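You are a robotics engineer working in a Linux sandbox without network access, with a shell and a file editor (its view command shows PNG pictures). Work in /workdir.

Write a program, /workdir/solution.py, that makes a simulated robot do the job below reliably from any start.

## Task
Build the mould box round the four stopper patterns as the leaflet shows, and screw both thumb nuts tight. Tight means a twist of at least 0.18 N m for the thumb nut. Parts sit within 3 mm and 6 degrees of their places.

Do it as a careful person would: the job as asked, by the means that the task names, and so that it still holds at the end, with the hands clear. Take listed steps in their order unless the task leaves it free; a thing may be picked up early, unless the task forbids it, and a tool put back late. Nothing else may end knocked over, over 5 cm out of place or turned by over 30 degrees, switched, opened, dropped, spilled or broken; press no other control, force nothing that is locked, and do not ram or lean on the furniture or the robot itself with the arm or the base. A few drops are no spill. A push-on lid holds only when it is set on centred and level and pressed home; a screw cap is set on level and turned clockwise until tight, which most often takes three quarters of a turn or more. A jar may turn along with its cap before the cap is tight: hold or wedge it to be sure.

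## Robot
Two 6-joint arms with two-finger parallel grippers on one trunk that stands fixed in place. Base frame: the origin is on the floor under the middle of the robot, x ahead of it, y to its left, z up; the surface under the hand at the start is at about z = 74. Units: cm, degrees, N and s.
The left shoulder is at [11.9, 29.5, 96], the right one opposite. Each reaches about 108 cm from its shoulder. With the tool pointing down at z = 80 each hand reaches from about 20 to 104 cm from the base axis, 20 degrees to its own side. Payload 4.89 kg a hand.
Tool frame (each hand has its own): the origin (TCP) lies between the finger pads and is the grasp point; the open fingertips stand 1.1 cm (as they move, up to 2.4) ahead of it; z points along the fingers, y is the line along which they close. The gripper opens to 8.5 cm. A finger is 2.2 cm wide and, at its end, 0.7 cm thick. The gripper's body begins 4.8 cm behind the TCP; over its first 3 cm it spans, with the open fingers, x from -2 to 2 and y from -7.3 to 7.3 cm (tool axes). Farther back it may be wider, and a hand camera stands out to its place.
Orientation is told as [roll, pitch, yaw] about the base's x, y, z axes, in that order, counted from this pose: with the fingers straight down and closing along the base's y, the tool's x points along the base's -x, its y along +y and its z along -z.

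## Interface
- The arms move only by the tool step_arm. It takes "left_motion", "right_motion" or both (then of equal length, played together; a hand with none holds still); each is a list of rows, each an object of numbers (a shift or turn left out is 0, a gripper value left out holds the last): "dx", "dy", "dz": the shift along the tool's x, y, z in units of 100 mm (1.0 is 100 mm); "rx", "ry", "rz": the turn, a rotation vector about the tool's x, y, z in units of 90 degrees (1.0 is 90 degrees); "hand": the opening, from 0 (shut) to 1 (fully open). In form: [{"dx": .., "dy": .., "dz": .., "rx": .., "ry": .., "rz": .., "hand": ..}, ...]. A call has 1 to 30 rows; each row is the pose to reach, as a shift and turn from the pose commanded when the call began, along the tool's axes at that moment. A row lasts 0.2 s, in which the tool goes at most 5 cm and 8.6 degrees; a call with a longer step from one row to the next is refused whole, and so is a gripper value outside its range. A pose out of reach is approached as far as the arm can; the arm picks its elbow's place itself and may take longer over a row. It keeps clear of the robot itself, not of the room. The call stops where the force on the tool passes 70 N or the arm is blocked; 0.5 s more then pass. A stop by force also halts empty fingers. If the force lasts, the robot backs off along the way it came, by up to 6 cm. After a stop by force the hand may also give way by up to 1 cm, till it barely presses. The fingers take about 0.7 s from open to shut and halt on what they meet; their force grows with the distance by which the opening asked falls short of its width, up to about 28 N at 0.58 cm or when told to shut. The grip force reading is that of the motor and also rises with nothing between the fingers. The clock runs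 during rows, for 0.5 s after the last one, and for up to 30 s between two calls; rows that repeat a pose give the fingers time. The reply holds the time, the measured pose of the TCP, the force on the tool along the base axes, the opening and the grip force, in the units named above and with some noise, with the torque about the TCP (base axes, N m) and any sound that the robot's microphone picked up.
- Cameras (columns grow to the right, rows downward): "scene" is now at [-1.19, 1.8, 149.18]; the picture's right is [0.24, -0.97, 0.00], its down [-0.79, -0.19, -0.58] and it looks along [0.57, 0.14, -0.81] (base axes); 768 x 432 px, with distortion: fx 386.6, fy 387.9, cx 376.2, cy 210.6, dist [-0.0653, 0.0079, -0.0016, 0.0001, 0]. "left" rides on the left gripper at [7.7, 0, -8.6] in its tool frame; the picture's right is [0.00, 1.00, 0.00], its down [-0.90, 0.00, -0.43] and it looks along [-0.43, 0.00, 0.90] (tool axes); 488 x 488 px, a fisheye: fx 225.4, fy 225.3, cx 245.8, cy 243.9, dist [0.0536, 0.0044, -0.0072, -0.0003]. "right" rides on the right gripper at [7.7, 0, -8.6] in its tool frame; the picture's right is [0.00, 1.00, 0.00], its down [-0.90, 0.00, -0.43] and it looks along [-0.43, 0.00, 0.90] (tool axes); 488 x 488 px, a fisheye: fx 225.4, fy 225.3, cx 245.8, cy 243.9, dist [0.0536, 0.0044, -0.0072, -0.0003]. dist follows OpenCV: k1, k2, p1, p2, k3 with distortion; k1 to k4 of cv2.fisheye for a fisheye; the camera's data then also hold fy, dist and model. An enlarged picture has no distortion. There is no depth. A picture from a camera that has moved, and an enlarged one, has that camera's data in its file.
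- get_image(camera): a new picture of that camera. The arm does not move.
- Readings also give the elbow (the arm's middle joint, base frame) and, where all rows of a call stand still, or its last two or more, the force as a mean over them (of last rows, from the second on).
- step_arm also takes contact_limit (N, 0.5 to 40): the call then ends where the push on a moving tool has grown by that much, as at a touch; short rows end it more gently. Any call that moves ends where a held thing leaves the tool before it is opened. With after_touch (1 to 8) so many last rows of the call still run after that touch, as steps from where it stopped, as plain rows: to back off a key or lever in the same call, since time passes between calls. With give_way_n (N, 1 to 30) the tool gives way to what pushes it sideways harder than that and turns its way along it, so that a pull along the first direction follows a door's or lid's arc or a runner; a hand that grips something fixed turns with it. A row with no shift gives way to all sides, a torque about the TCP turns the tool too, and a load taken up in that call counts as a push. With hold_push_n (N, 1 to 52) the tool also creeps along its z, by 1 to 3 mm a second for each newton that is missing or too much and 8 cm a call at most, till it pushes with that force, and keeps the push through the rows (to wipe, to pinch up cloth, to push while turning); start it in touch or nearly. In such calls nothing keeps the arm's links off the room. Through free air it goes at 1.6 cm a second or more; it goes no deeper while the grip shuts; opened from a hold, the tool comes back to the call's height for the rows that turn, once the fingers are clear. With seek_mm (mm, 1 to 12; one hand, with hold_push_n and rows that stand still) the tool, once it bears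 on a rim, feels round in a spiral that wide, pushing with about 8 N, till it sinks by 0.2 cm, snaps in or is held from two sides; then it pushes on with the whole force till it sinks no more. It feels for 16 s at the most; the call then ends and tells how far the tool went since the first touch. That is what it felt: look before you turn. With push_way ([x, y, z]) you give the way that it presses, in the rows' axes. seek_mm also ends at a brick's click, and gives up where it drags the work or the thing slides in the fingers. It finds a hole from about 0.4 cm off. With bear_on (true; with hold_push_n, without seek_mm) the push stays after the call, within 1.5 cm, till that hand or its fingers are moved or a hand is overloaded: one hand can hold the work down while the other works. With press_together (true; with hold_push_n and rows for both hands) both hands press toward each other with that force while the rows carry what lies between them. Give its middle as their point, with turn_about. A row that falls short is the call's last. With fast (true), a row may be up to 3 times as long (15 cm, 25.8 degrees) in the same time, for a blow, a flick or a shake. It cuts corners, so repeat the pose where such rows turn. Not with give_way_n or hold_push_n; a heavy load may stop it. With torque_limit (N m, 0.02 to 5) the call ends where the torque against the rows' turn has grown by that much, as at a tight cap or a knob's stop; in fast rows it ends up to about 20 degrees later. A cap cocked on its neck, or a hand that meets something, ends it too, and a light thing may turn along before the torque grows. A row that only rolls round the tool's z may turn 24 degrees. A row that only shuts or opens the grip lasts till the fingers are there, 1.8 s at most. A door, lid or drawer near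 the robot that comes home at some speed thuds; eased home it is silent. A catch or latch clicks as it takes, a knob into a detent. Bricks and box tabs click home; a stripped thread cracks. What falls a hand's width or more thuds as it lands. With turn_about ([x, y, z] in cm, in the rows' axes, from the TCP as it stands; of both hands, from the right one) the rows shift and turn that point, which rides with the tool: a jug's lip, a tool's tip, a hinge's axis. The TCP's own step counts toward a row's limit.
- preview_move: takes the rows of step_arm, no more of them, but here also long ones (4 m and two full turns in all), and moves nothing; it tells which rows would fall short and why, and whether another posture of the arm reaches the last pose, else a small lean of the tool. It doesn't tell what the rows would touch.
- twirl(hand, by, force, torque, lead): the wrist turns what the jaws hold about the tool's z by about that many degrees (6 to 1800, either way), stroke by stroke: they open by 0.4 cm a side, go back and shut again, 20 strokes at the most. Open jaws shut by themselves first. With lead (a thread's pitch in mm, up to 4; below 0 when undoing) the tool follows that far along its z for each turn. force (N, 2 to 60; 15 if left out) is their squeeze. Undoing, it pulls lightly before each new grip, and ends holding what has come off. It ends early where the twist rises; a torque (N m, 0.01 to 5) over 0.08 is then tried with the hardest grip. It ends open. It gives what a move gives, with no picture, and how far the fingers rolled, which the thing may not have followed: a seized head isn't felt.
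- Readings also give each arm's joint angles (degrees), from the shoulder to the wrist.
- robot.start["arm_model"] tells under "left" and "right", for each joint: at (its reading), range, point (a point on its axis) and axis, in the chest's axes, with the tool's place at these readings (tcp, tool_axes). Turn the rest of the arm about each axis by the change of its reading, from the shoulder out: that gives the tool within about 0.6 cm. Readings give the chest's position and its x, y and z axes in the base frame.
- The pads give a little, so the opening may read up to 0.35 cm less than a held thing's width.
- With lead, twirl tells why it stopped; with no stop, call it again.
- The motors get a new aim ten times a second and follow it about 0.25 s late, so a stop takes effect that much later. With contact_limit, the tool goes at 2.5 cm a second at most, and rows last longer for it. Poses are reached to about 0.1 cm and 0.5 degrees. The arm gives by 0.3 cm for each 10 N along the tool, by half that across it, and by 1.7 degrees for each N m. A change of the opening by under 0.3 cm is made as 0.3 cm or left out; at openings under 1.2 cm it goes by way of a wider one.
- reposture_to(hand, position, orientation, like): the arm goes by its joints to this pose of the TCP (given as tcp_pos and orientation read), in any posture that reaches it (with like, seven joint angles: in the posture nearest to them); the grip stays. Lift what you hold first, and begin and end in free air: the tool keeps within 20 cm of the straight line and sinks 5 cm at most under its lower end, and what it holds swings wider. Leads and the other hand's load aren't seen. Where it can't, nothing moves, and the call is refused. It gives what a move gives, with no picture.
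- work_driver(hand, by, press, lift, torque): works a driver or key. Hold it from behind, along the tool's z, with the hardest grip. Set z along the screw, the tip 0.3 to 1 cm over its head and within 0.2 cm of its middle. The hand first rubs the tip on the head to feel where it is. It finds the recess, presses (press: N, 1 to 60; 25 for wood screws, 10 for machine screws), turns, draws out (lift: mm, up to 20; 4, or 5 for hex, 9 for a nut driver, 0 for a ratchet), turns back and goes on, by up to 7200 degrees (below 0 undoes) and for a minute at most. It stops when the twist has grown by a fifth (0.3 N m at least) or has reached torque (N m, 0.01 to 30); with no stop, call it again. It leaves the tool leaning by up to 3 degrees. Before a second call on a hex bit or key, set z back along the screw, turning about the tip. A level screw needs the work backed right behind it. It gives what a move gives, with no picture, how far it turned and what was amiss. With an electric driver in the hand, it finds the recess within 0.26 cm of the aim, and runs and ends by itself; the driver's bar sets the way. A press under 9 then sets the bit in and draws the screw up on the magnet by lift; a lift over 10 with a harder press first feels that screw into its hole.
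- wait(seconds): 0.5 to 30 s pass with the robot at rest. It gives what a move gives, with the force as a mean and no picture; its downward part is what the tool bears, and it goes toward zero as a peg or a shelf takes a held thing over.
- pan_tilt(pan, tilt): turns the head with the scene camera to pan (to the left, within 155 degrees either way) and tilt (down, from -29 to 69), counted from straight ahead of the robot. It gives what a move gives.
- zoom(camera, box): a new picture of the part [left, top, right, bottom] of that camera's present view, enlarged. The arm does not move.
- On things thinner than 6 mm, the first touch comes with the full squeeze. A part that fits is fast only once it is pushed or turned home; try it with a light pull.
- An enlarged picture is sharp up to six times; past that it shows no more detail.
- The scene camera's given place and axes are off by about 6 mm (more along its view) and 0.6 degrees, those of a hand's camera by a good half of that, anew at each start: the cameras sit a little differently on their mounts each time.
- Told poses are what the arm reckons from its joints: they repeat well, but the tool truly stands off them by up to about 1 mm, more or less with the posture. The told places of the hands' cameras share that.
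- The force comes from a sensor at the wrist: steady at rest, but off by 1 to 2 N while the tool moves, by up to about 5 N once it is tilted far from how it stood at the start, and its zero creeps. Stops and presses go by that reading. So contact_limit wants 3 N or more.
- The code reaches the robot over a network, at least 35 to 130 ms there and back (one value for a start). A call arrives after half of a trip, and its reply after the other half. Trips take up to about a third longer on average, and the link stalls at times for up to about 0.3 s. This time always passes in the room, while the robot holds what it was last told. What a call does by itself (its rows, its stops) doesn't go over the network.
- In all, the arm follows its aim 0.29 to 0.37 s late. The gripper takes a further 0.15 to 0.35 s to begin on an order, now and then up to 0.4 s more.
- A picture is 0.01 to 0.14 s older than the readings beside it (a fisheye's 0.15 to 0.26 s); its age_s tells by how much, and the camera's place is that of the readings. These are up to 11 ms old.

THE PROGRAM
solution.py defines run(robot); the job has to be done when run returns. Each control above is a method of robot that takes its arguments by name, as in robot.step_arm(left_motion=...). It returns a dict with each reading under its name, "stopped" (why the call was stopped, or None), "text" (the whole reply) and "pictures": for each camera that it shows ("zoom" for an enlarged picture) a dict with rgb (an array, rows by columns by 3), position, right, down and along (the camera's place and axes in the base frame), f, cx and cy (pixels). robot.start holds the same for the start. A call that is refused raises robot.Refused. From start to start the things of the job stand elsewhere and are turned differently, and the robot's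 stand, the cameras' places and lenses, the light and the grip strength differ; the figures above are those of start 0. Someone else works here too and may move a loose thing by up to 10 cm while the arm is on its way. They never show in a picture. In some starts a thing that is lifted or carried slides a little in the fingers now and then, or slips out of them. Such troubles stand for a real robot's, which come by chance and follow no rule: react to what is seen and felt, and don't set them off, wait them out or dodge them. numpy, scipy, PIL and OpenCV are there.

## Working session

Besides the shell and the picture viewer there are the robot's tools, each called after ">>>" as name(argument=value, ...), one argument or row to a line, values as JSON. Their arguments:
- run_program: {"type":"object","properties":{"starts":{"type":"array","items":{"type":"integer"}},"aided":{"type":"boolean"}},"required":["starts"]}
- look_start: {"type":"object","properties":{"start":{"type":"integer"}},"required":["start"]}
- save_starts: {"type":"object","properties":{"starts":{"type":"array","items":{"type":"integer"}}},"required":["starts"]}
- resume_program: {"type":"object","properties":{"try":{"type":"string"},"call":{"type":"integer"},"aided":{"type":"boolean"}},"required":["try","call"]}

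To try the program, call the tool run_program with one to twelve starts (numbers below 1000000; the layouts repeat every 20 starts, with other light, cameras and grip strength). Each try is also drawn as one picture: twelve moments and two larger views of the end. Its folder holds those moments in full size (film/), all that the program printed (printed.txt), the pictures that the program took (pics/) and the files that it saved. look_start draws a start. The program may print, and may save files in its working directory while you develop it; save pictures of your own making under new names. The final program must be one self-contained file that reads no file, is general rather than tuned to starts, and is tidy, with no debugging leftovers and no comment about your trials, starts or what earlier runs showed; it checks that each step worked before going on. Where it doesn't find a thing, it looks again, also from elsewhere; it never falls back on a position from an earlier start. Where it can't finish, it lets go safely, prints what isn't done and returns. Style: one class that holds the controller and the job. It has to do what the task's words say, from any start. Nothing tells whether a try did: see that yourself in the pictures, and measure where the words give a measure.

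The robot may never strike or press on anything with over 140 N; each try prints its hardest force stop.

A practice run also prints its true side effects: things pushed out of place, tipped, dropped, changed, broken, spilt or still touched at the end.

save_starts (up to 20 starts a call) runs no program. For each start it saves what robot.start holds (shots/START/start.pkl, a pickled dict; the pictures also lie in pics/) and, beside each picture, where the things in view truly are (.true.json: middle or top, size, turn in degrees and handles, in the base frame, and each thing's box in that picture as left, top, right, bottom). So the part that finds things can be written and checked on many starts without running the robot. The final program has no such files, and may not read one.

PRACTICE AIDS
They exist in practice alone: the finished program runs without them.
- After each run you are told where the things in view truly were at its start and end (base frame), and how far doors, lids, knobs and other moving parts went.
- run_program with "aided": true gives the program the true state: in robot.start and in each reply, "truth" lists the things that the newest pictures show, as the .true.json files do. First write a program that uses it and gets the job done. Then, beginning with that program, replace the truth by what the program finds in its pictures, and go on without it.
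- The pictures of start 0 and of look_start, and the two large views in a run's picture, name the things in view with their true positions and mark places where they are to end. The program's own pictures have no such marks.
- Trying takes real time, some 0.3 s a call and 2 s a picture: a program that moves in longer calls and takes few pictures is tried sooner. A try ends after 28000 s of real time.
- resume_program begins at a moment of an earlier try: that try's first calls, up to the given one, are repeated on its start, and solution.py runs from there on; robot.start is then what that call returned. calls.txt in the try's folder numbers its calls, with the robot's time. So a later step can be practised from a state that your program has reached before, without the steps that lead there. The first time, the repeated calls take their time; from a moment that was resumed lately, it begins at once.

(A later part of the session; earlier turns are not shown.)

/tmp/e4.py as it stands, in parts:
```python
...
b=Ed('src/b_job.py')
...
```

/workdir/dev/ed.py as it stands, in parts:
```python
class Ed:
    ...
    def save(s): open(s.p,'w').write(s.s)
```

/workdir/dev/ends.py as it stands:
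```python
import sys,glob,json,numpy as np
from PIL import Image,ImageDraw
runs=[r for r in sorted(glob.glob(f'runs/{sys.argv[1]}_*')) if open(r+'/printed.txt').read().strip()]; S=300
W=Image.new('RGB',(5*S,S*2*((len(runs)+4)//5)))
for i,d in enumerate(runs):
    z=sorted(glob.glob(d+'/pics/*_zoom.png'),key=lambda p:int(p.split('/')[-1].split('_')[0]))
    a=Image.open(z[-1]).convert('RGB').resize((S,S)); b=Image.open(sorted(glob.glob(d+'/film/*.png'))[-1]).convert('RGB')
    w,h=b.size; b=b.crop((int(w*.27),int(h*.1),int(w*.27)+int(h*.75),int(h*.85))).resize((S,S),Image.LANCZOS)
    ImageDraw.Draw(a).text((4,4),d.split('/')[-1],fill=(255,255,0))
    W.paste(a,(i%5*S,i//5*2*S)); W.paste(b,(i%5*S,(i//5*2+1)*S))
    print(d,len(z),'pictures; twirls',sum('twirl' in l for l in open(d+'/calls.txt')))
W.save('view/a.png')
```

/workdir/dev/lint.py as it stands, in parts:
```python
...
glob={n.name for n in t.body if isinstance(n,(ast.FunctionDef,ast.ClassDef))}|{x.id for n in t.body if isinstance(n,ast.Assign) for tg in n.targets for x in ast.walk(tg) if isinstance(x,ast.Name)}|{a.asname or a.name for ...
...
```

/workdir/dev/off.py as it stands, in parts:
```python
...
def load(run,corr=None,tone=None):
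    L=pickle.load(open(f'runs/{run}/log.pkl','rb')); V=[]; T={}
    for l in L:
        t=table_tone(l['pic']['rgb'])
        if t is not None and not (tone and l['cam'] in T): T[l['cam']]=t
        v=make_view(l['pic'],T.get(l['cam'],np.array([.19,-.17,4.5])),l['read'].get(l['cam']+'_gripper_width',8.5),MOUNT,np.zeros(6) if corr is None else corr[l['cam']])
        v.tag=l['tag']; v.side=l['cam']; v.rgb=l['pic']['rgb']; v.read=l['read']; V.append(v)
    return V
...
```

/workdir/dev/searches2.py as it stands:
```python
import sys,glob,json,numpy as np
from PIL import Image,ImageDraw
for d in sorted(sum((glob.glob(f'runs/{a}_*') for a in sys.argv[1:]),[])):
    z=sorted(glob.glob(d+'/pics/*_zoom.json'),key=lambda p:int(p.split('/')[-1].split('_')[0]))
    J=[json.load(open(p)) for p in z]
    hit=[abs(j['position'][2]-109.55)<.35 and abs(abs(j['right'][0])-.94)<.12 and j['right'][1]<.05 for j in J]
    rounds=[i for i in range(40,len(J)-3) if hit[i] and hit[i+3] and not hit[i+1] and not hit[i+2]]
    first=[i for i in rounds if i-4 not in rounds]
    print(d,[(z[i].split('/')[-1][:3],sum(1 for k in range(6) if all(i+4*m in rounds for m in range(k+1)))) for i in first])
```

View /workdir/view/b.png

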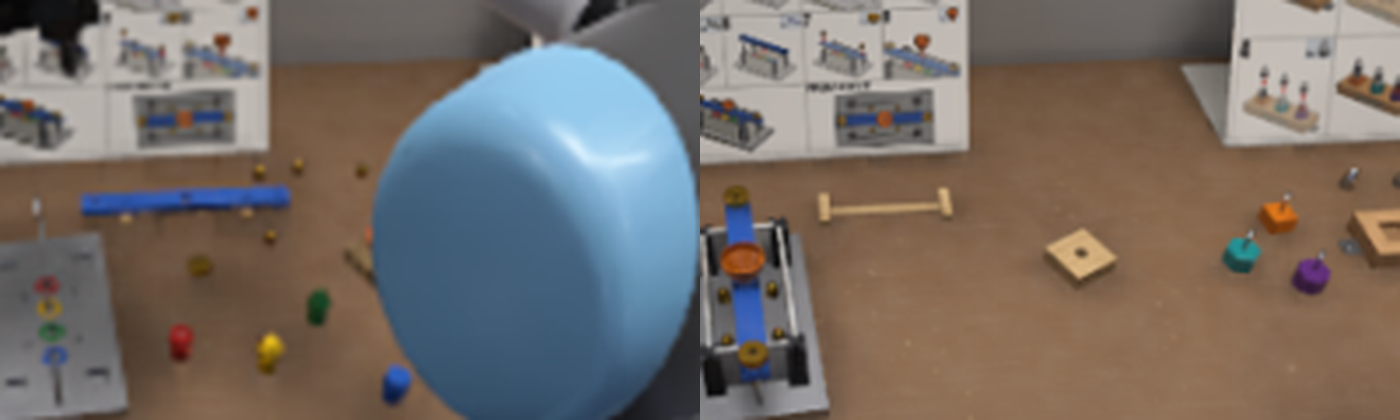

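>>> run_program(
  starts=[10001,10002,10003,10004,10005,10006,10007,10008,10009,10015],
)

```text
start 10001: the program ran to its end; ended at 1349 s after 600 calls; force stops 0; side effects: none; picture: runs/037_start10001/film.png
truly, at the start (base frame, cm): mould box base middle [72.5, 7.9, 78.8], turned -99.0 degrees; ball stopper pattern middle [63.8, -17.0, 76.2], turned -6.0 degrees; faceted stopper pattern middle [76.6, -14.2, 76.2], turned -30.0 degrees; pointed stopper pattern middle [93.9, -19.4, 76.5], turned -101.0 degrees; drum stopper pattern middle [67.3, -9.7, 76.0], turned 86.0 degrees; locating dome middle [87.7, -11.7, 74.9], turned 137.0 degrees; locating dome middle [69.8, -30.7, 74.9], turned -149.0 degrees; locating dome middle [55.3, -0.1, 74.9], turned -90.0 degrees; locating dome middle [68.5, -22.3, 74.9], turned -168.0 degrees; corner post middle [89.9, 28.0, 77.5], turned -91.0 degrees; corner post middle [86.6, 23.0, 77.5], turned -56.0 degrees; corner post middle [57.3, 16.3, 77.5], turned 52.0 degrees; corner post middle [86.8, 40.9, 77.5], turned 166.0 degrees; long wall middle [64.7, 33.6, 77.5], turned -65.0 degrees; long wall middle [68.7, 35.5, 77.5], turned -65.0 degrees; short wall middle [70.7, 41.7, 77.5], turned -65.0 degrees
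truly, at the end (base frame, cm): mould box base middle [72.4, 8.0, 78.8], turned -98.0 degrees; ball stopper pattern middle [73.2, 13.0, 78.0], turned -74.0 degrees; faceted stopper pattern middle [72.7, 9.6, 78.0], turned 82.0 degrees; pointed stopper pattern middle [72.2, 6.2, 78.3], turned -20.0 degrees; drum stopper pattern middle [71.7, 2.9, 77.8], turned 137.0 degrees; locating dome middle [75.6, 10.9, 76.7], turned 113.0 degrees; locating dome middle [74.6, 4.2, 76.7], turned 173.0 degrees; locating dome middle [70.2, 11.7, 76.7], turned -69.0 degrees; locating dome middle [69.3, 5.0, 76.7], turned -177.0 degrees; corner post middle [77.9, 15.7, 78.3], turned -98.0 degrees; corner post middle [75.4, -1.0, 78.3], turned -98.0 degrees; corner post middle [67.1, 0.2, 78.3], turned 82.0 degrees; corner post middle [69.6, 17.0, 78.3], turned 171.0 degrees; long wall middle [76.6, 7.4, 78.8], turned -99.0 degrees; long wall middle [68.3, 8.5, 78.8], turned -99.0 degrees; short wall middle [73.8, 16.3, 78.8], turned -8.0 degrees
The mould box is built and both thumb nuts are tight.

start 10002: the program ran to its end; ended at 1464 s after 620 calls; force stops 0; side effects: none; picture: runs/037_start10002/film.png
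truly, at the start (base frame, cm): mould box base middle [58.6, 4.9, 78.8], turned -9.0 degrees; ball stopper pattern middle [86.6, -19.1, 76.2], turned -20.0 degrees; faceted stopper pattern middle [79.3, -14.8, 76.2], turned -47.0 degrees; pointed stopper pattern middle [63.6, -22.7, 76.5], turned 24.0 degrees; drum stopper pattern middle [70.6, -32.3, 76.0], turned -136.0 degrees; locating dome middle [97.6, -24.4, 74.9], turned 124.0 degrees; locating dome middle [59.7, -28.4, 74.9], turned 24.0 degrees; locating dome middle [53.5, -31.3, 74.9], turned 95.0 degrees; corner post middle [92.2, 29.6, 77.5], turned -67.0 degrees; corner post middle [97.7, 28.0, 77.5], turned 109.0 degrees; corner post middle [77.7, -4.0, 77.5], turned -116.0 degrees; corner post middle [77.1, 10.4, 77.5], turned -62.0 degrees; long wall middle [56.0, 33.9, 77.5], turned -102.0 degrees; long wall middle [60.3, 33.0, 77.5], turned -102.0 degrees; short wall middle [65.6, 36.8, 77.5], turned -102.0 degrees; short wall middle [63.7, 27.4, 77.5], turned -102.0 degrees
truly, at the end (base frame, cm): mould box base middle [58.6, 4.8, 78.8], turned -9.0 degrees; ball stopper pattern middle [53.5, 5.6, 78.0], turned -59.0 degrees; faceted stopper pattern middle [56.9, 5.0, 78.0], turned -54.0 degrees; pointed stopper pattern middle [60.3, 4.5, 78.3], turned 14.0 degrees; drum stopper pattern middle [63.6, 4.0, 77.8], turned -146.0 degrees; locating dome middle [55.7, 8.0, 76.7], turned 130.0 degrees; locating dome middle [54.8, 2.6, 76.7], turned 104.0 degrees; locating dome middle [61.5, 1.5, 76.7], turned 175.0 degrees; corner post middle [67.6, 7.6, 78.3], turned -11.0 degrees; corner post middle [50.9, 10.3, 78.3], turned -99.0 degrees; corner post middle [49.6, 2.0, 78.3], turned 171.0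 degrees; corner post middle [66.3, -0.7, 78.3], turned -98.0 degrees; long wall middle [59.3, 9.0, 78.8], turned 171.0 degrees; long wall middle [57.9, 0.6, 78.8], turned 171.0 degrees; short wall middle [67.0, 3.4, 78.8], turned 81.0 degrees; short wall middle [50.3, 6.1, 78.8], turned 81.0 degrees
The mould box is built and both thumb nuts are tight.

start 10003: the program ran to its end; ended at 1386 s after 590 calls; force stops 0; side effects: none; picture: runs/037_start10003/film.png
truly, at the start (base frame, cm): mould box base middle [59.6, 10.8, 78.8], turned -90.0 degrees; ball stopper pattern middle [57.9, -31.1, 76.2], turned -151.0 degrees; faceted stopper pattern middle [52.3, -8.0, 76.2], turned -11.0 degrees; pointed stopper pattern middle [37.2, 3.6, 76.5], turned 1.0 degrees; drum stopper pattern middle [45.8, -13.2, 76.0], turned 24.0 degrees; locating dome middle [46.6, 9.6, 74.9], turned -125.0 degrees; locating dome middle [40.5, -13.0, 74.9], turned 2.0 degrees; locating dome middle [40.3, 10.7, 74.9], turned -16.0 degrees; locating dome middle [57.4, -6.2, 74.9], turned -109.0 degrees; corner post middle [43.4, 31.8, 77.5], turned -89.0 degrees; corner post middle [72.9, 24.6, 77.5], turned -25.0 degrees; corner post middle [39.2, 19.6, 77.5], turned -39.0 degrees; corner post middle [84.8, 46.9, 77.5], turned -104.0 degrees; long wall middle [55.1, 41.3, 77.5], turned -86.0 degrees; long wall middle [59.5, 41.6, 77.5], turned -86.0 degrees; short wall middle [63.6, 46.7, 77.5], turned -86.0 degrees
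truly, at the end (base frame, cm): mould box base middle [59.5, 10.8, 78.8], turned -90.0 degrees; ball stopper pattern middle [59.4, 15.8, 78.0], turned -75.0 degrees; faceted stopper pattern middle [59.5, 12.5, 78.0], turned -90.0 degrees; pointed stopper pattern middle [59.5, 9.1, 78.3], turned -59.0 degrees; drum stopper pattern middle [59.5, 5.6, 77.8], turned 99.0 degrees; locating dome middle [56.8, 7.4, 76.7], turned -94.0 degrees; locating dome middle [62.1, 14.2, 76.7], turned 49.0 degrees; locating dome middle [56.8, 14.2, 76.7], turned 15.0 degrees; locating dome middle [62.2, 7.4, 76.7], turned -49.0 degrees; corner post middle [63.8, 2.3, 78.3], turned -90.0 degrees; corner post middle [63.7, 19.3, 78.3], turned -90.0 degrees; corner post middle [55.4, 2.3, 78.3], turned 0.0 degrees; corner post middle [55.3, 19.2, 78.3], turned -90.0 degrees; long wall middle [55.4, 10.8, 78.8], turned 90.0 degrees; long wall middle [63.7, 10.7, 78.8], turned 90.0 degrees; short wall middle [59.6, 2.3, 78.8], turned -180.0 degrees
The mould box is built and both thumb nuts are tight.

start 10004: the program ran to its end; ended at 1437 s after 607 calls; force stops 0; side effects: none; picture: runs/037_start10004/film.png
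truly, at the start (base frame, cm): mould box base middle [67.0, 14.5, 78.8], turned -90.0 degrees; ball stopper pattern middle [63.4, -26.0, 76.2], turned 3.0 degrees; faceted stopper pattern middle [50.9, 17.7, 76.2], turned -168.0 degrees; pointed stopper pattern middle [59.7, -1.6, 76.5], turned -158.0 degrees; drum stopper pattern middle [80.5, -9.0, 76.0], turned 69.0 degrees; locating dome middle [81.4, -1.2, 74.9], turned 103.0 degrees; locating dome middle [68.2, -16.9, 74.9], turned 20.0 degrees; locating dome middle [74.8, -1.8, 74.9], turned 72.0 degrees; locating dome middle [87.5, -17.5, 74.9], turned -84.0 degrees; corner post middle [95.9, 45.8, 77.5], turned -136.0 degrees; corner post middle [51.4, 33.3, 77.5], turned 70.0 degrees; corner post middle [76.4, 5.8, 77.5], turned -178.0 degrees; corner post middle [86.7, 41.8, 77.5], turned 158.0 degrees; long wall middle [68.0, 40.4, 77.5], turned -78.0 degrees; long wall middle [72.3, 41.3, 77.5], turned -78.0 degrees; short wall middle [75.6, 46.9, 77.5], turned -78.0 degrees
truly, at the end (base frame, cm): mould box base middle [66.9, 14.5, 78.8], turned -90.0 degrees; ball stopper pattern middle [66.9, 19.6, 78.0], turned 93.0 degrees; faceted stopper pattern middle [66.9, 16.3, 78.0], turned -180.0 degrees; pointed stopper pattern middle [66.9, 12.8, 78.3], turned -159.0 degrees; drum stopper pattern middle [66.9, 9.4, 77.8], turned 128.0 degrees; locating dome middle [69.6, 17.9, 76.7], turned -167.0 degrees; locating dome middle [64.2, 11.1, 76.7], turned 4.0 degrees; locating dome middle [64.2, 17.9, 76.7], turned 147.0 degrees; locating dome middle [69.6, 11.1, 76.7], turned -82.0 degrees; corner post middle [71.1, 23.0, 78.3], turned 180.0 degrees; corner post middle [62.7, 6.1, 78.3], turned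 90.0 degrees; corner post middle [62.7, 23.0, 78.3], turned 179.0 degrees; corner post middle [71.1, 6.1, 78.3], turned 90.0 degrees; long wall middle [71.1, 14.6, 78.8], turned -90.0 degrees; long wall middle [62.7, 14.6, 78.8], turned -90.0 degrees; short wall middle [67.0, 23.0, 78.8], turned -180.0 degrees
The mould box is built and both thumb nuts are tight.

start 10005: the program ran to its end; ended at 1390 s after 625 calls; force stops 0; side effects: none; picture: runs/037_start10005/film.png
truly, at the start (base frame, cm): mould box base middle [60.5, 3.6, 78.8], turned 154.0 degrees; ball stopper pattern middle [85.2, -26.9, 76.2], turned -108.0 degrees; faceted stopper pattern middle [65.4, -23.6, 76.2], turned 83.0 degrees; pointed stopper pattern middle [57.0, -33.4, 76.5], turned 106.0 degrees; drum stopper pattern middle [65.9, -17.3, 76.0], turned -128.0 degrees; locating dome middle [71.1, -14.3, 74.9], turned -161.0 degrees; locating dome middle [98.4, -32.4, 74.9], turned -142.0 degrees; locating dome middle [82.0, -14.4, 74.9], turned 86.0 degrees; locating dome middle [72.1, -33.6, 74.9], turned 105.0 degrees; corner post middle [82.3, 14.9, 77.5], turned -164.0 degrees; corner post middle [57.0, 19.4, 77.5], turned 37.0 degrees; corner post middle [81.7, 41.3, 77.5], turned -19.0 degrees; corner post middle [78.9, -2.7, 77.5], turned 101.0 degrees; long wall middle [68.8, 27.0, 77.5], turned -90.0 degrees; long wall middle [73.2, 27.0, 77.5], turned -90.0 degrees; short wall middle [77.6, 31.8, 77.5], turned -90.0 degrees
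truly, at the end (base frame, cm): mould box base middle [60.4, 3.5, 78.8], turned 154.0 degrees; ball stopper pattern middle [64.9, 1.3, 78.0], turned 136.0 degrees; faceted stopper pattern middle [61.9, 2.8, 78.0], turned 19.0 degrees; pointed stopper pattern middle [58.8, 4.3, 78.3], turned 80.0 degrees; drum stopper pattern middle [55.8, 5.8, 77.8], turned -170.0 degrees; locating dome middle [56.1, 2.6, 76.7], turned -112.0 degrees; locating dome middle [58.5, 7.4, 76.7], turned -123.0 degrees; locating dome middle [64.6, 4.4, 76.7], turned 120.0 degrees; locating dome middle [62.2, -0.4, 76.7], turned 169.0 degrees; corner post middle [69.9, 3.5, 78.3], turned -117.0 degrees; corner post middle [66.2, -4.0, 78.3], turned 64.0 degrees; corner post middle [54.6, 11.1, 78.3], turned -116.0 degrees; corner post middle [50.9, 3.5, 78.3], turned 155.0 degrees; long wall middle [62.3, 7.3, 78.8], turned -26.0 degrees; long wall middle [58.6, -0.3, 78.8], turned -26.0 degrees; short wall middle [52.8, 7.4, 78.8], turned -116.0 degrees
The mould box is built and both thumb nuts are tight.

start 10006: the program ran to its end; ended at 1341 s after 582 calls; force stops 0; side effects: none; picture: runs/037_start10006/film.png
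truly, at the start (base frame, cm): mould box base middle [55.0, 17.5, 78.8], turned -156.0 degrees; ball stopper pattern middle [52.0, 1.1, 76.2], turned 147.0 degrees; faceted stopper pattern middle [49.6, -24.5, 76.2], turned -103.0 degrees; pointed stopper pattern middle [65.9, 1.9, 76.5], turned 22.0 degrees; drum stopper pattern middle [59.7, -18.6, 76.0], turned 64.0 degrees; locating dome middle [57.3, -14.3, 74.9], turned -118.0 degrees; locating dome middle [56.3, -26.2, 74.9], turned 165.0 degrees; locating dome middle [82.9, -16.0, 74.9], turned 150.0 degrees; locating dome middle [84.1, -12.2, 74.9], turned -138.0 degrees; corner post middle [50.2, 40.1, 77.5], turned -76.0 degrees; corner post middle [78.4, 41.8, 77.5], turned -174.0 degrees; corner post middle [85.8, 47.6, 77.5], turned -12.0 degrees; corner post middle [35.5, 22.6, 77.5], turned -45.0 degrees; long wall middle [57.8, 43.4, 77.5], turned -93.0 degrees; long wall middle [62.2, 43.2, 77.5], turned -93.0 degrees; short wall middle [66.8, 47.8, 77.5], turned -93.0 degrees
truly, at the end (base frame, cm): mould box base middle [55.0, 17.6, 78.8], turned -156.0 degrees; ball stopper pattern middle [59.6, 19.7, 78.0], turned -157.0 degrees; faceted stopper pattern middle [56.5, 18.3, 78.0], turned -65.0 degrees; pointed stopper pattern middle [53.4, 16.9, 78.3], turned 76.0 degrees; drum stopper pattern middle [50.3, 15.5, 77.8], turned 132.0 degrees; locating dome middle [56.9, 21.5, 76.7], turned -139.0 degrees; locating dome middle [50.8, 18.7, 76.7], turned -80.0 degrees; locating dome middle [53.0, 13.7, 76.7], turned -140.0 degrees; locating dome middle [59.2, 16.5, 76.7], turned -37.0 degrees; corner post middle [61.0, 24.9, 78.3], turned -66.0 degrees; corner post middle [45.5, 18.0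, 78.3], turned -155.0 degrees; corner post middle [49.0, 10.3, 78.3], turned -156.0 degrees; corner post middle [64.4, 17.2, 78.3], turned 24.0 degrees; long wall middle [53.3, 21.4, 78.8], turned -156.0 degrees; long wall middle [56.7, 13.8, 78.8], turned -156.0 degrees; short wall middle [47.3, 14.1, 78.8], turned 114.0 degrees
The mould box is built and both thumb nuts are tight.

start 10007: the program ran to its end; ended at 1352 s after 589 calls; force stops 0; side effects: none; picture: runs/037_start10007/film.png
truly, at the start (base frame, cm): mould box base middle [52.3, 5.5, 78.8], turned 89.0 degrees; ball stopper pattern middle [66.0, -39.5, 76.2], turned -157.0 degrees; faceted stopper pattern middle [58.5, -19.2, 76.2], turned -129.0 degrees; pointed stopper pattern middle [79.3, -17.2, 76.5], turned -59.0 degrees; drum stopper pattern middle [61.3, -31.3, 76.0], turned 156.0 degrees; locating dome middle [80.4, -29.3, 74.9], turned 141.0 degrees; locating dome middle [43.3, -31.2, 74.9], turned -139.0 degrees; locating dome middle [42.2, -0.5, 74.9], turned -54.0 degrees; locating dome middle [77.5, -10.6, 74.9], turned 103.0 degrees; corner post middle [44.7, 28.9, 77.5], turned -87.0 degrees; corner post middle [63.0, 14.7, 77.5], turned 6.0 degrees; corner post middle [63.2, 49.9, 77.5], turned 71.0 degrees; corner post middle [89.9, 30.2, 77.5], turned 26.0 degrees; long wall middle [58.1, 31.7, 77.5], turned -88.0 degrees; long wall middle [62.5, 31.8, 77.5], turned -88.0 degrees; short wall middle [66.7, 36.8, 77.5], turned -88.0 degrees
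truly, at the end (base frame, cm): mould box base middle [52.2, 5.5, 78.8], turned 89.0 degrees; ball stopper pattern middle [52.1, 0.3, 78.0], turned -68.0 degrees; faceted stopper pattern middle [52.2, 3.7, 78.0], turned -46.0 degrees; pointed stopper pattern middle [52.3, 7.2, 78.3], turned 16.0 degrees; drum stopper pattern middle [52.3, 10.6, 77.8], turned -115.0 degrees; locating dome middle [54.8, 2.1, 76.7], turned 139.0 degrees; locating dome middle [55.0, 8.8, 76.7], turned -140.0 degrees; locating dome middle [49.5, 9.0, 76.7], turned -56.0 degrees; locating dome middle [49.4, 2.2, 76.7], turned 87.0 degrees; corner post middle [48.2, 14.1, 78.3], turned -92.0 degrees; corner post middle [47.9, -2.9, 78.3], turned -1.0 degrees; corner post middle [56.2, -3.1, 78.3], turned 88.0 degrees; corner post middle [56.6, 13.9, 78.3], turned 89.0 degrees; long wall middle [56.5, 5.3, 78.8], turned 89.0 degrees; long wall middle [48.0, 5.6, 78.8], turned 89.0 degrees; short wall middle [52.1, -3.0, 78.8], turned 178.0 degrees
The mould box is built and both thumb nuts are tight.

start 10008: the program ran to its end; ended at 1317 s after 584 calls; force stops 0; side effects: none; picture: runs/037_start10008/film.png
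truly, at the start (base frame, cm): mould box base middle [54.1, -5.3, 78.8], turned -157.0 degrees; ball stopper pattern middle [80.4, -36.6, 76.2], turned 166.0 degrees; faceted stopper pattern middle [53.5, -44.7, 76.2], turned 13.0 degrees; pointed stopper pattern middle [44.3, -32.6, 76.5], turned -47.0 degrees; drum stopper pattern middle [48.9, -27.0, 76.0], turned 152.0 degrees; locating dome middle [81.8, -29.4, 74.9], turned -55.0 degrees; locating dome middle [53.2, -28.8, 74.9], turned -169.0 degrees; locating dome middle [59.5, -27.8, 74.9], turned 2.0 degrees; locating dome middle [71.5, -6.5, 74.9], turned 88.0 degrees; corner post middle [73.4, 44.4, 77.5], turned -53.0 degrees; corner post middle [69.3, 26.0, 77.5], turned 155.0 degrees; corner post middle [74.3, 37.6, 77.5], turned 121.0 degrees; corner post middle [69.6, 17.3, 77.5], turned 170.0 degrees; long wall middle [49.9, 24.0, 77.5], turned -68.0 degrees; long wall middle [54.0, 25.7, 77.5], turned -68.0 degrees; short wall middle [56.2, 31.8, 77.5], turned -68.0 degrees
truly, at the end (base frame, cm): mould box base middle [54.0, -5.3, 78.8], turned -157.0 degrees; ball stopper pattern middle [58.7, -3.4, 78.0], turned -171.0 degrees; faceted stopper pattern middle [55.5, -4.7, 78.0], turned 68.0 degrees; pointed stopper pattern middle [52.5, -6.0, 78.3], turned -24.0 degrees; drum stopper pattern middle [49.3, -7.4, 77.8], turned 175.0 degrees; locating dome middle [49.9, -4.2, 76.7], turned 58.0 degrees; locating dome middle [56.1, -1.5, 76.7], turned -57.0 degrees; locating dome middle [58.2, -6.5, 76.7], turned -125.0 degrees; locating dome middle [51.9, -9.1, 76.7], turned 21.0 degrees; corner post middle [47.8, -12.5, 78.3], turned -68.0 degrees; corner post middle [60.2, 1.8, 78.3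], turned 112.0 degrees; corner post middle [63.5, -5.9, 78.3], turned 24.0 degrees; corner post middle [44.6, -4.7, 78.3], turned 113.0 degrees; long wall middle [55.7, -9.2, 78.8], turned 23.0 degrees; long wall middle [52.4, -1.5, 78.8], turned 23.0 degrees; short wall middle [61.8, -2.1, 78.8], turned -67.0 degrees
The mould box is built and both thumb nuts are tight.

start 10009: the program ran to its end; ended at 1496 s after 633 calls; force stops 0; side effects: none; picture: runs/037_start10009/film.png
truly, at the start (base frame, cm): mould box base middle [56.0, 17.3, 78.8], turned 4.0 degrees; ball stopper pattern middle [58.4, -12.0, 76.2], turned 108.0 degrees; faceted stopper pattern middle [81.6, 15.4, 76.2], turned -3.0 degrees; pointed stopper pattern middle [70.6, 5.9, 76.5], turned -32.0 degrees; drum stopper pattern middle [58.1, -0.7, 76.0], turned -24.0 degrees; locating dome middle [75.5, -30.0, 74.9], turned -23.0 degrees; locating dome middle [54.3, -17.9, 74.9], turned -126.0 degrees; locating dome middle [75.8, -19.5, 74.9], turned -55.0 degrees; corner post middle [107.3, 43.8, 77.5], turned 159.0 degrees; corner post middle [100.3, 38.8, 77.5], turned 132.0 degrees; corner post middle [87.6, 44.3, 77.5], turned -119.0 degrees; corner post middle [72.4, 51.0, 77.5], turned -147.0 degrees; long wall middle [67.6, 37.1, 77.5], turned -91.0 degrees; long wall middle [72.0, 37.0, 77.5], turned -91.0 degrees; short wall middle [76.5, 41.7, 77.5], turned -91.0 degrees; short wall middle [76.3, 32.1, 77.5], turned -91.0 degrees
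truly, at the end (base frame, cm): mould box base middle [56.0, 17.4, 78.8], turned 4.0 degrees; ball stopper pattern middle [50.9, 17.1, 78.0], turned 142.0 degrees; faceted stopper pattern middle [54.3, 17.3, 78.0], turned 49.0 degrees; pointed stopper pattern middle [57.7, 17.5, 78.3], turned -14.0 degrees; drum stopper pattern middle [61.1, 17.7, 77.8], turned 8.0 degrees; locating dome middle [52.8, 14.5, 76.7], turned 71.0 degrees; locating dome middle [52.4, 19.9, 76.7], turned -168.0 degrees; locating dome middle [59.6, 14.9, 76.7], turned 38.0 degrees; corner post middle [64.7, 13.7, 78.3], turned -176.0 degrees; corner post middle [47.8, 12.6, 78.3], turned -176.0 degrees; corner post middle [64.2, 22.1, 78.3], turned -86.0 degrees; corner post middle [47.3, 21.1, 78.3], turned -86.0 degrees; long wall middle [56.2, 13.2, 78.8], turned -176.0 degrees; long wall middle [55.8, 21.6, 78.8], turned -176.0 degrees; short wall middle [47.5, 16.9, 78.8], turned 93.0 degrees; short wall middle [64.4, 17.9, 78.8], turned 93.0 degrees
The mould box is built and both thumb nuts are tight.

start 10015: the program ran to its end; ended at 1348 s after 586 calls; force stops 0; side effects: none; picture: runs/037_start10015/film.png
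truly, at the start (base frame, cm): mould box base middle [49.6, 12.5, 78.8], turned -83.0 degrees; ball stopper pattern middle [62.9, 9.0, 76.2], turned 175.0 degrees; faceted stopper pattern middle [71.6, -4.2, 76.2], turned 123.0 degrees; pointed stopper pattern middle [63.9, -21.1, 76.5], turned 72.0 degrees; drum stopper pattern middle [54.8, -33.2, 76.0], turned 87.0 degrees; locating dome middle [37.4, -16.1, 74.9], turned -151.0 degrees; locating dome middle [49.2, -22.2, 74.9], turned 46.0 degrees; locating dome middle [44.8, -12.9, 74.9], turned -8.0 degrees; locating dome middle [68.1, 4.9, 74.9], turned 51.0 degrees; corner post middle [91.9, 49.6, 77.5], turned 89.0 degrees; corner post middle [78.7, 45.5, 77.5], turned 122.0 degrees; corner post middle [42.3, 30.7, 77.5], turned -166.0 degrees; corner post middle [69.7, 22.2, 77.5], turned 171.0 degrees; long wall middle [63.1, 40.4, 77.5], turned -98.0 degrees; long wall middle [67.4, 39.8, 77.5], turned -98.0 degrees; short wall middle [72.4, 43.9, 77.5], turned -98.0 degrees
truly, at the end (base frame, cm): mould box base middle [49.5, 12.6, 78.8], turned -83.0 degrees; ball stopper pattern middle [48.8, 17.6, 78.0], turned 107.0 degrees; faceted stopper pattern middle [49.2, 14.3, 78.0], turned 98.0 degrees; pointed stopper pattern middle [49.7, 10.8, 78.3], turned -160.0 degrees; drum stopper pattern middle [50.1, 7.5, 77.8], turned -146.0 degrees; locating dome middle [47.2, 8.8, 76.7], turned 44.0 degrees; locating dome middle [46.3, 15.6, 76.7], turned 73.0 degrees; corner post middle [54.7, 4.7, 78.3], turned 96.0 degrees; corner post middle [46.4, 3.6, 78.3], turned 97.0 degrees; corner post middle [52.6, 21.5, 78.3], turned -173.0 degrees; corner post middle [44.2, 20.4, 78.3], turned -173.0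 degrees; long wall middle [45.4, 11.9, 78.8], turned 97.0 degrees; long wall middle [53.7, 13.1, 78.8], turned 97.0 degrees; short wall middle [50.6, 4.2, 78.8], turned -172.0 degrees; short wall middle [48.4, 21.0, 78.8], turned -173.0 degrees; clamp bar middle [49.4, 12.5, 82.3], turned -83.0 degrees
The mould box is built and both thumb nuts are tight.
```

```bash
cd /workdir; python dev/ends.py 037; python dev/searches2.py 037; rm view/s[0-9].png; python dev/searches.py 037; python - <<'EOF'
import glob,json,numpy as np
from PIL import Image,ImageDraw
R={'036_start50':(71.1,1.1,-87),'036_start9010':(71.0,1.2,-87),'036_start9012':(47.9,7.9,-7),'036_start9013':(70.2,4.9,-89),'036_start9018':(62,.3,81),'037_start10002':(58.6,4.8,-9),'037_start10009':(56,17.4,4),'037_start10015':(49.5,12.6,-83)}
S=370; W=Image.new('RGB',(4*S,2*S))
for k,(r,(x,y,a)) in enumerate(R.items()):
    c,s=np.cos(np.radians(a)),np.sin(np.radians(a))
    P=np.array([[x+c*u-s*v,y+s*u+c*v,77] for u in(-3.4,3.4) for v in(-2.7,2.7)])
    z=sorted(glob.glob(f'runs/{r}/pics/*_zoom.json'),key=lambda p:int(p.split('/')[-1].split('_')[0])); best=None
    for p in z[int(.5*len(z)):int(.8*len(z))]:
        j=json.load(open(p)); L=(P-j['position'])@np.array([j['right'],j['down'],j['along']]).T
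        if L[:,2].min()<5: continue
        U=j['f']*L[:,:2]/L[:,2:]+(j['cx'],j['cy'])
        if U.min()<15 or U[:,0].max()>473 or U[:,1].max()>400: continue
        im=np.float32(Image.open(p[:-4]+'png').convert('RGB'))+6
        q=min(np.log(im[int(v)-4:int(v)+5,int(u)-4:int(u)+5,0]/im[int(v)-4:int(v)+5,int(u)-4:int(u)+5,2]).mean() for u,v in U)
        if best is None or q>best[0]: best=(q,p,U)
    a=Image.open(best[1][:-4]+'png').convert('RGB'); d=ImageDraw.Draw(a)
    for u,v in best[2]: d.ellipse((u-24,v-24,u+24,v+24),outline=(255,0,255))
    d.text((4,4),r+' '+best[1].split('/')[-1][:3],fill=(255,255,0)); W.paste(a.resize((S,S),Image.LANCZOS),(k%4*S,k//4*S))
W.save('view/b.png')
EOF
```

```text
runs/037_start10001 207 pictures; twirls 7
runs/037_start10002 214 pictures; twirls 7
runs/037_start10003 203 pictures; twirls 8
runs/037_start10004 213 pictures; twirls 7
runs/037_start10005 217 pictures; twirls 7
runs/037_start10006 203 pictures; twirls 7
runs/037_start10007 203 pictures; twirls 7
runs/037_start10008 204 pictures; twirls 8
runs/037_start10009 215 pictures; twirls 7
runs/037_start10015 203 pictures; twirls 7
runs/037_start10001 []
runs/037_start10002 []
runs/037_start10003 []
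runs/037_start10004 [('276', 2)]
runs/037_start10005 [('565', 1)]
runs/037_start10006 []
runs/037_start10007 []
runs/037_start10008 []
runs/037_start10009 []
runs/037_start10015 []
runs/037_start10001 []
runs/037_start10002 []
runs/037_start10003 []
runs/037_start10004 []
runs/037_start10005 [(181, 4, 'call', '515', '882.4')]
runs/037_start10006 []
runs/037_start10007 []
runs/037_start10008 []
runs/037_start10009 []
runs/037_start10015 []
1
```

View /workdir/view/a.png

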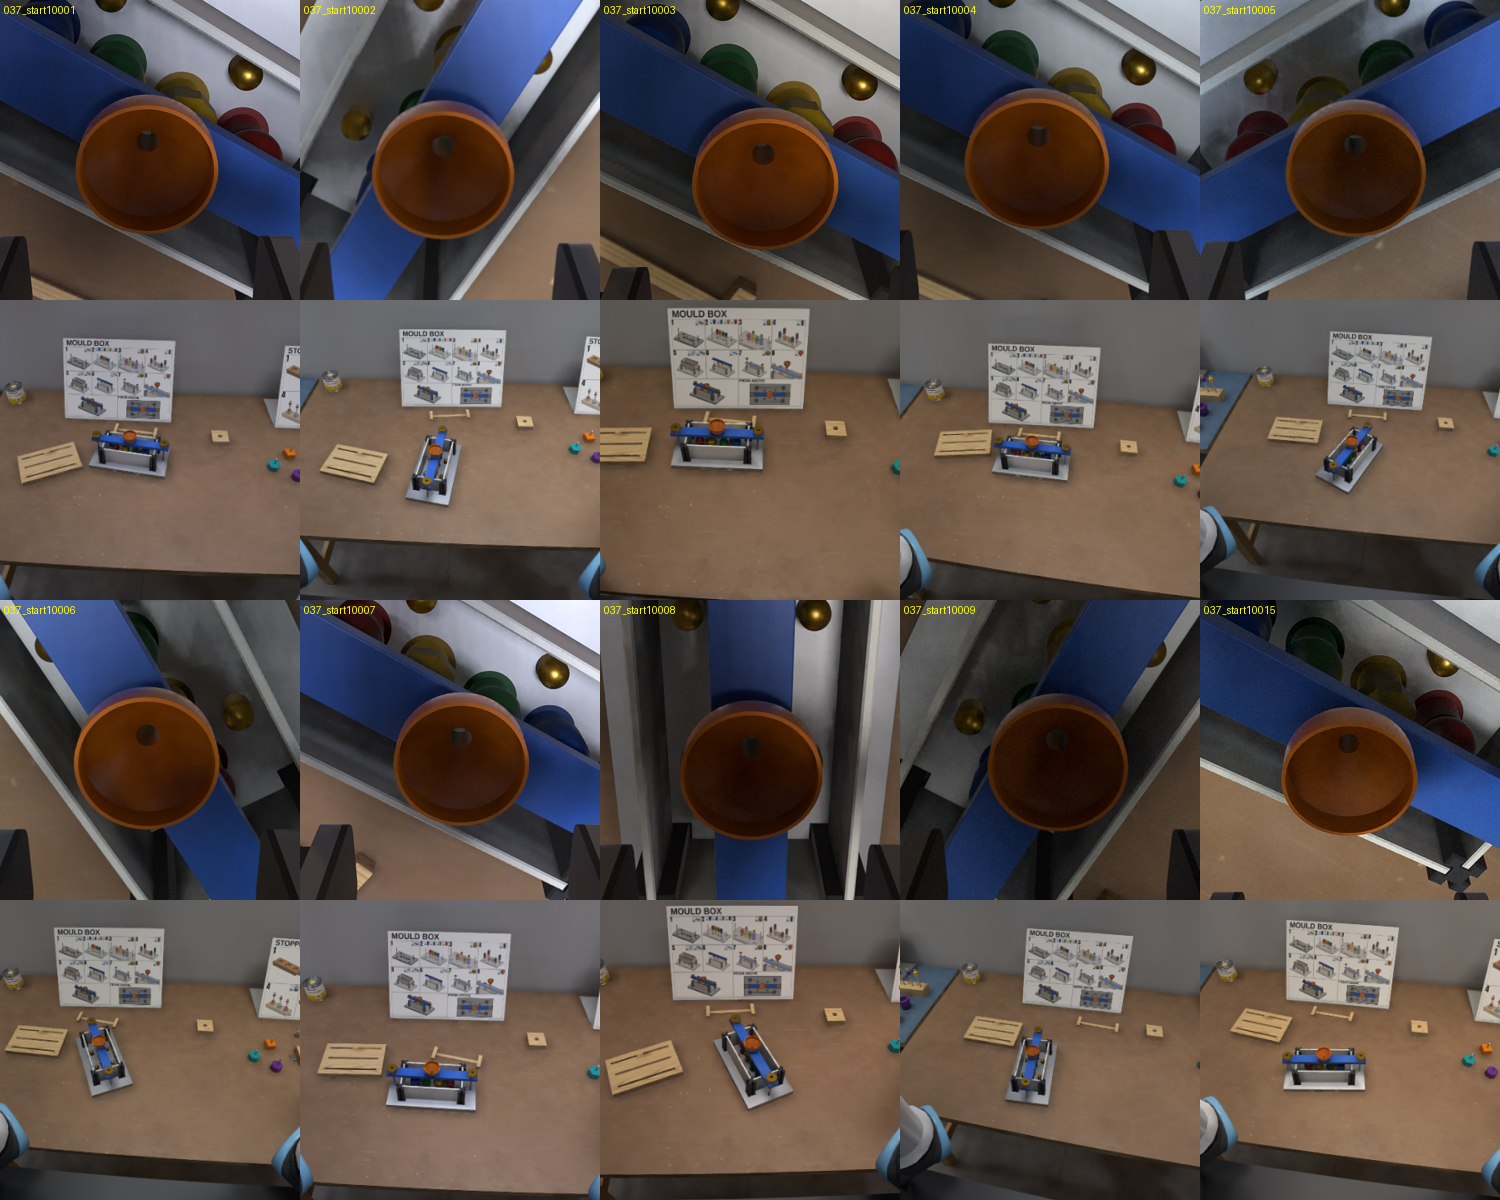

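View /workdir/view/b.png

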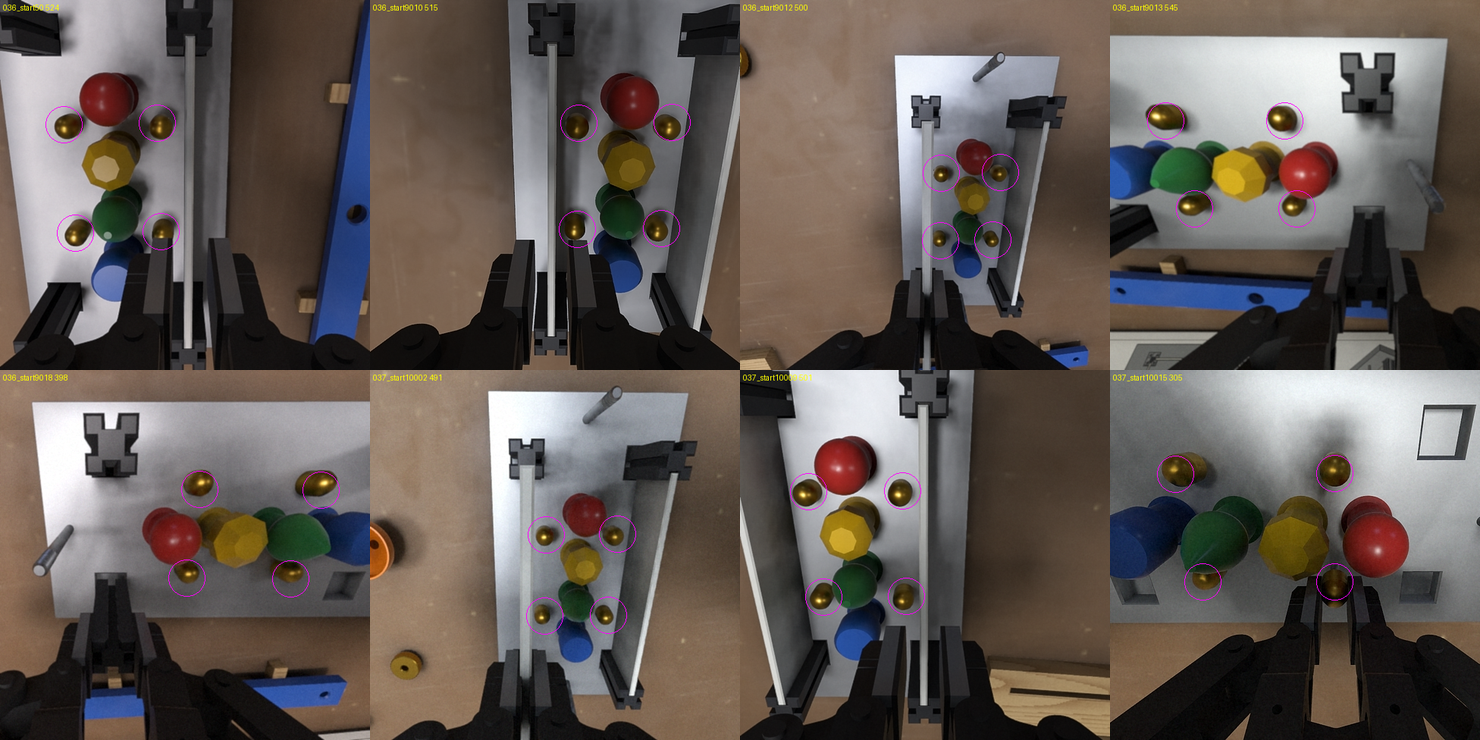

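View /workdir/view/s0.png

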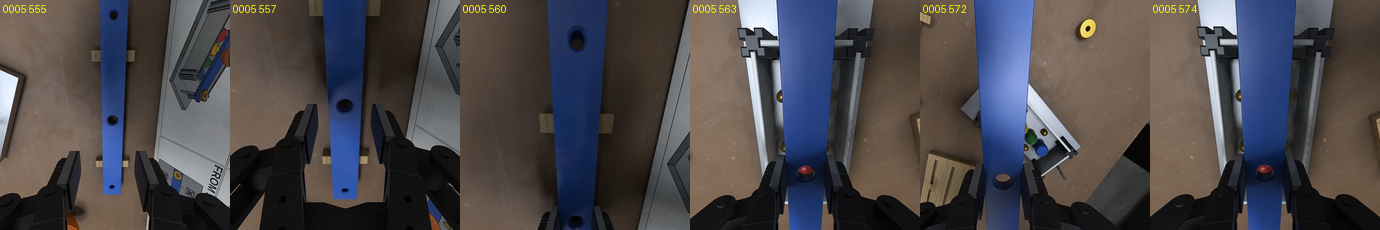

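```bash
cd /workdir; python - <<'EOF'
import glob,json,numpy as np
from PIL import Image,ImageDraw
def Z(r): return sorted(glob.glob(f'runs/{r}/pics/*_zoom.png'),key=lambda p:int(p.split('/')[-1].split('_')[0]))
def n(p): return int(p.split('/')[-1].split('_')[0])
S=200; rows=[]
z=Z('037_start10004'); i=[n(p) for p in z].index(276); rows.append(z[i-4:i]+[z[i+7],z[i+8],z[i+9]])
z=Z('037_start10015'); i=[n(p) for p in z].index(305); rows.append([z[i+2]]+[z[i+k] for k in (6,14,38,42,46,50)])
W=Image.new('RGB',(7*S,S*len(rows)))
for r,ps in enumerate(rows):
    for c,p in enumerate(ps):
        a=Image.open(p).convert('RGB').resize((S,S),Image.LANCZOS); ImageDraw.Draw(a).text((3,3),p.split('/')[1][-5:]+' %d'%n(p),fill=(255,255,0)); W.paste(a,(c*S,r*S))
W.save('view/b.png')
S=84; W=Image.new('RGB',(18*S,20*S))
for k,r in enumerate(('037_start10002','037_start10009')):
    for c,p in enumerate(Z(r)[40:220]):
        a=Image.open(p).convert('RGB').resize((S,S),Image.LANCZOS); ImageDraw.Draw(a).text((1,1),str(n(p)),fill=(255,255,0)); W.paste(a,(c%18*S,(c//18+10*k)*S))
W.save('view/c.png')
EOF
cmp solution.py final_v11.py && cmp solution.py runs/037_start10015/solution.py && echo final; python dev/lint.py; grep -n "open(\|truth\|DEV\|pickle" solution.py
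```

```text
final
once: ['__init__'] [] []
classes ['MouldBuilder'] lines 2117
```

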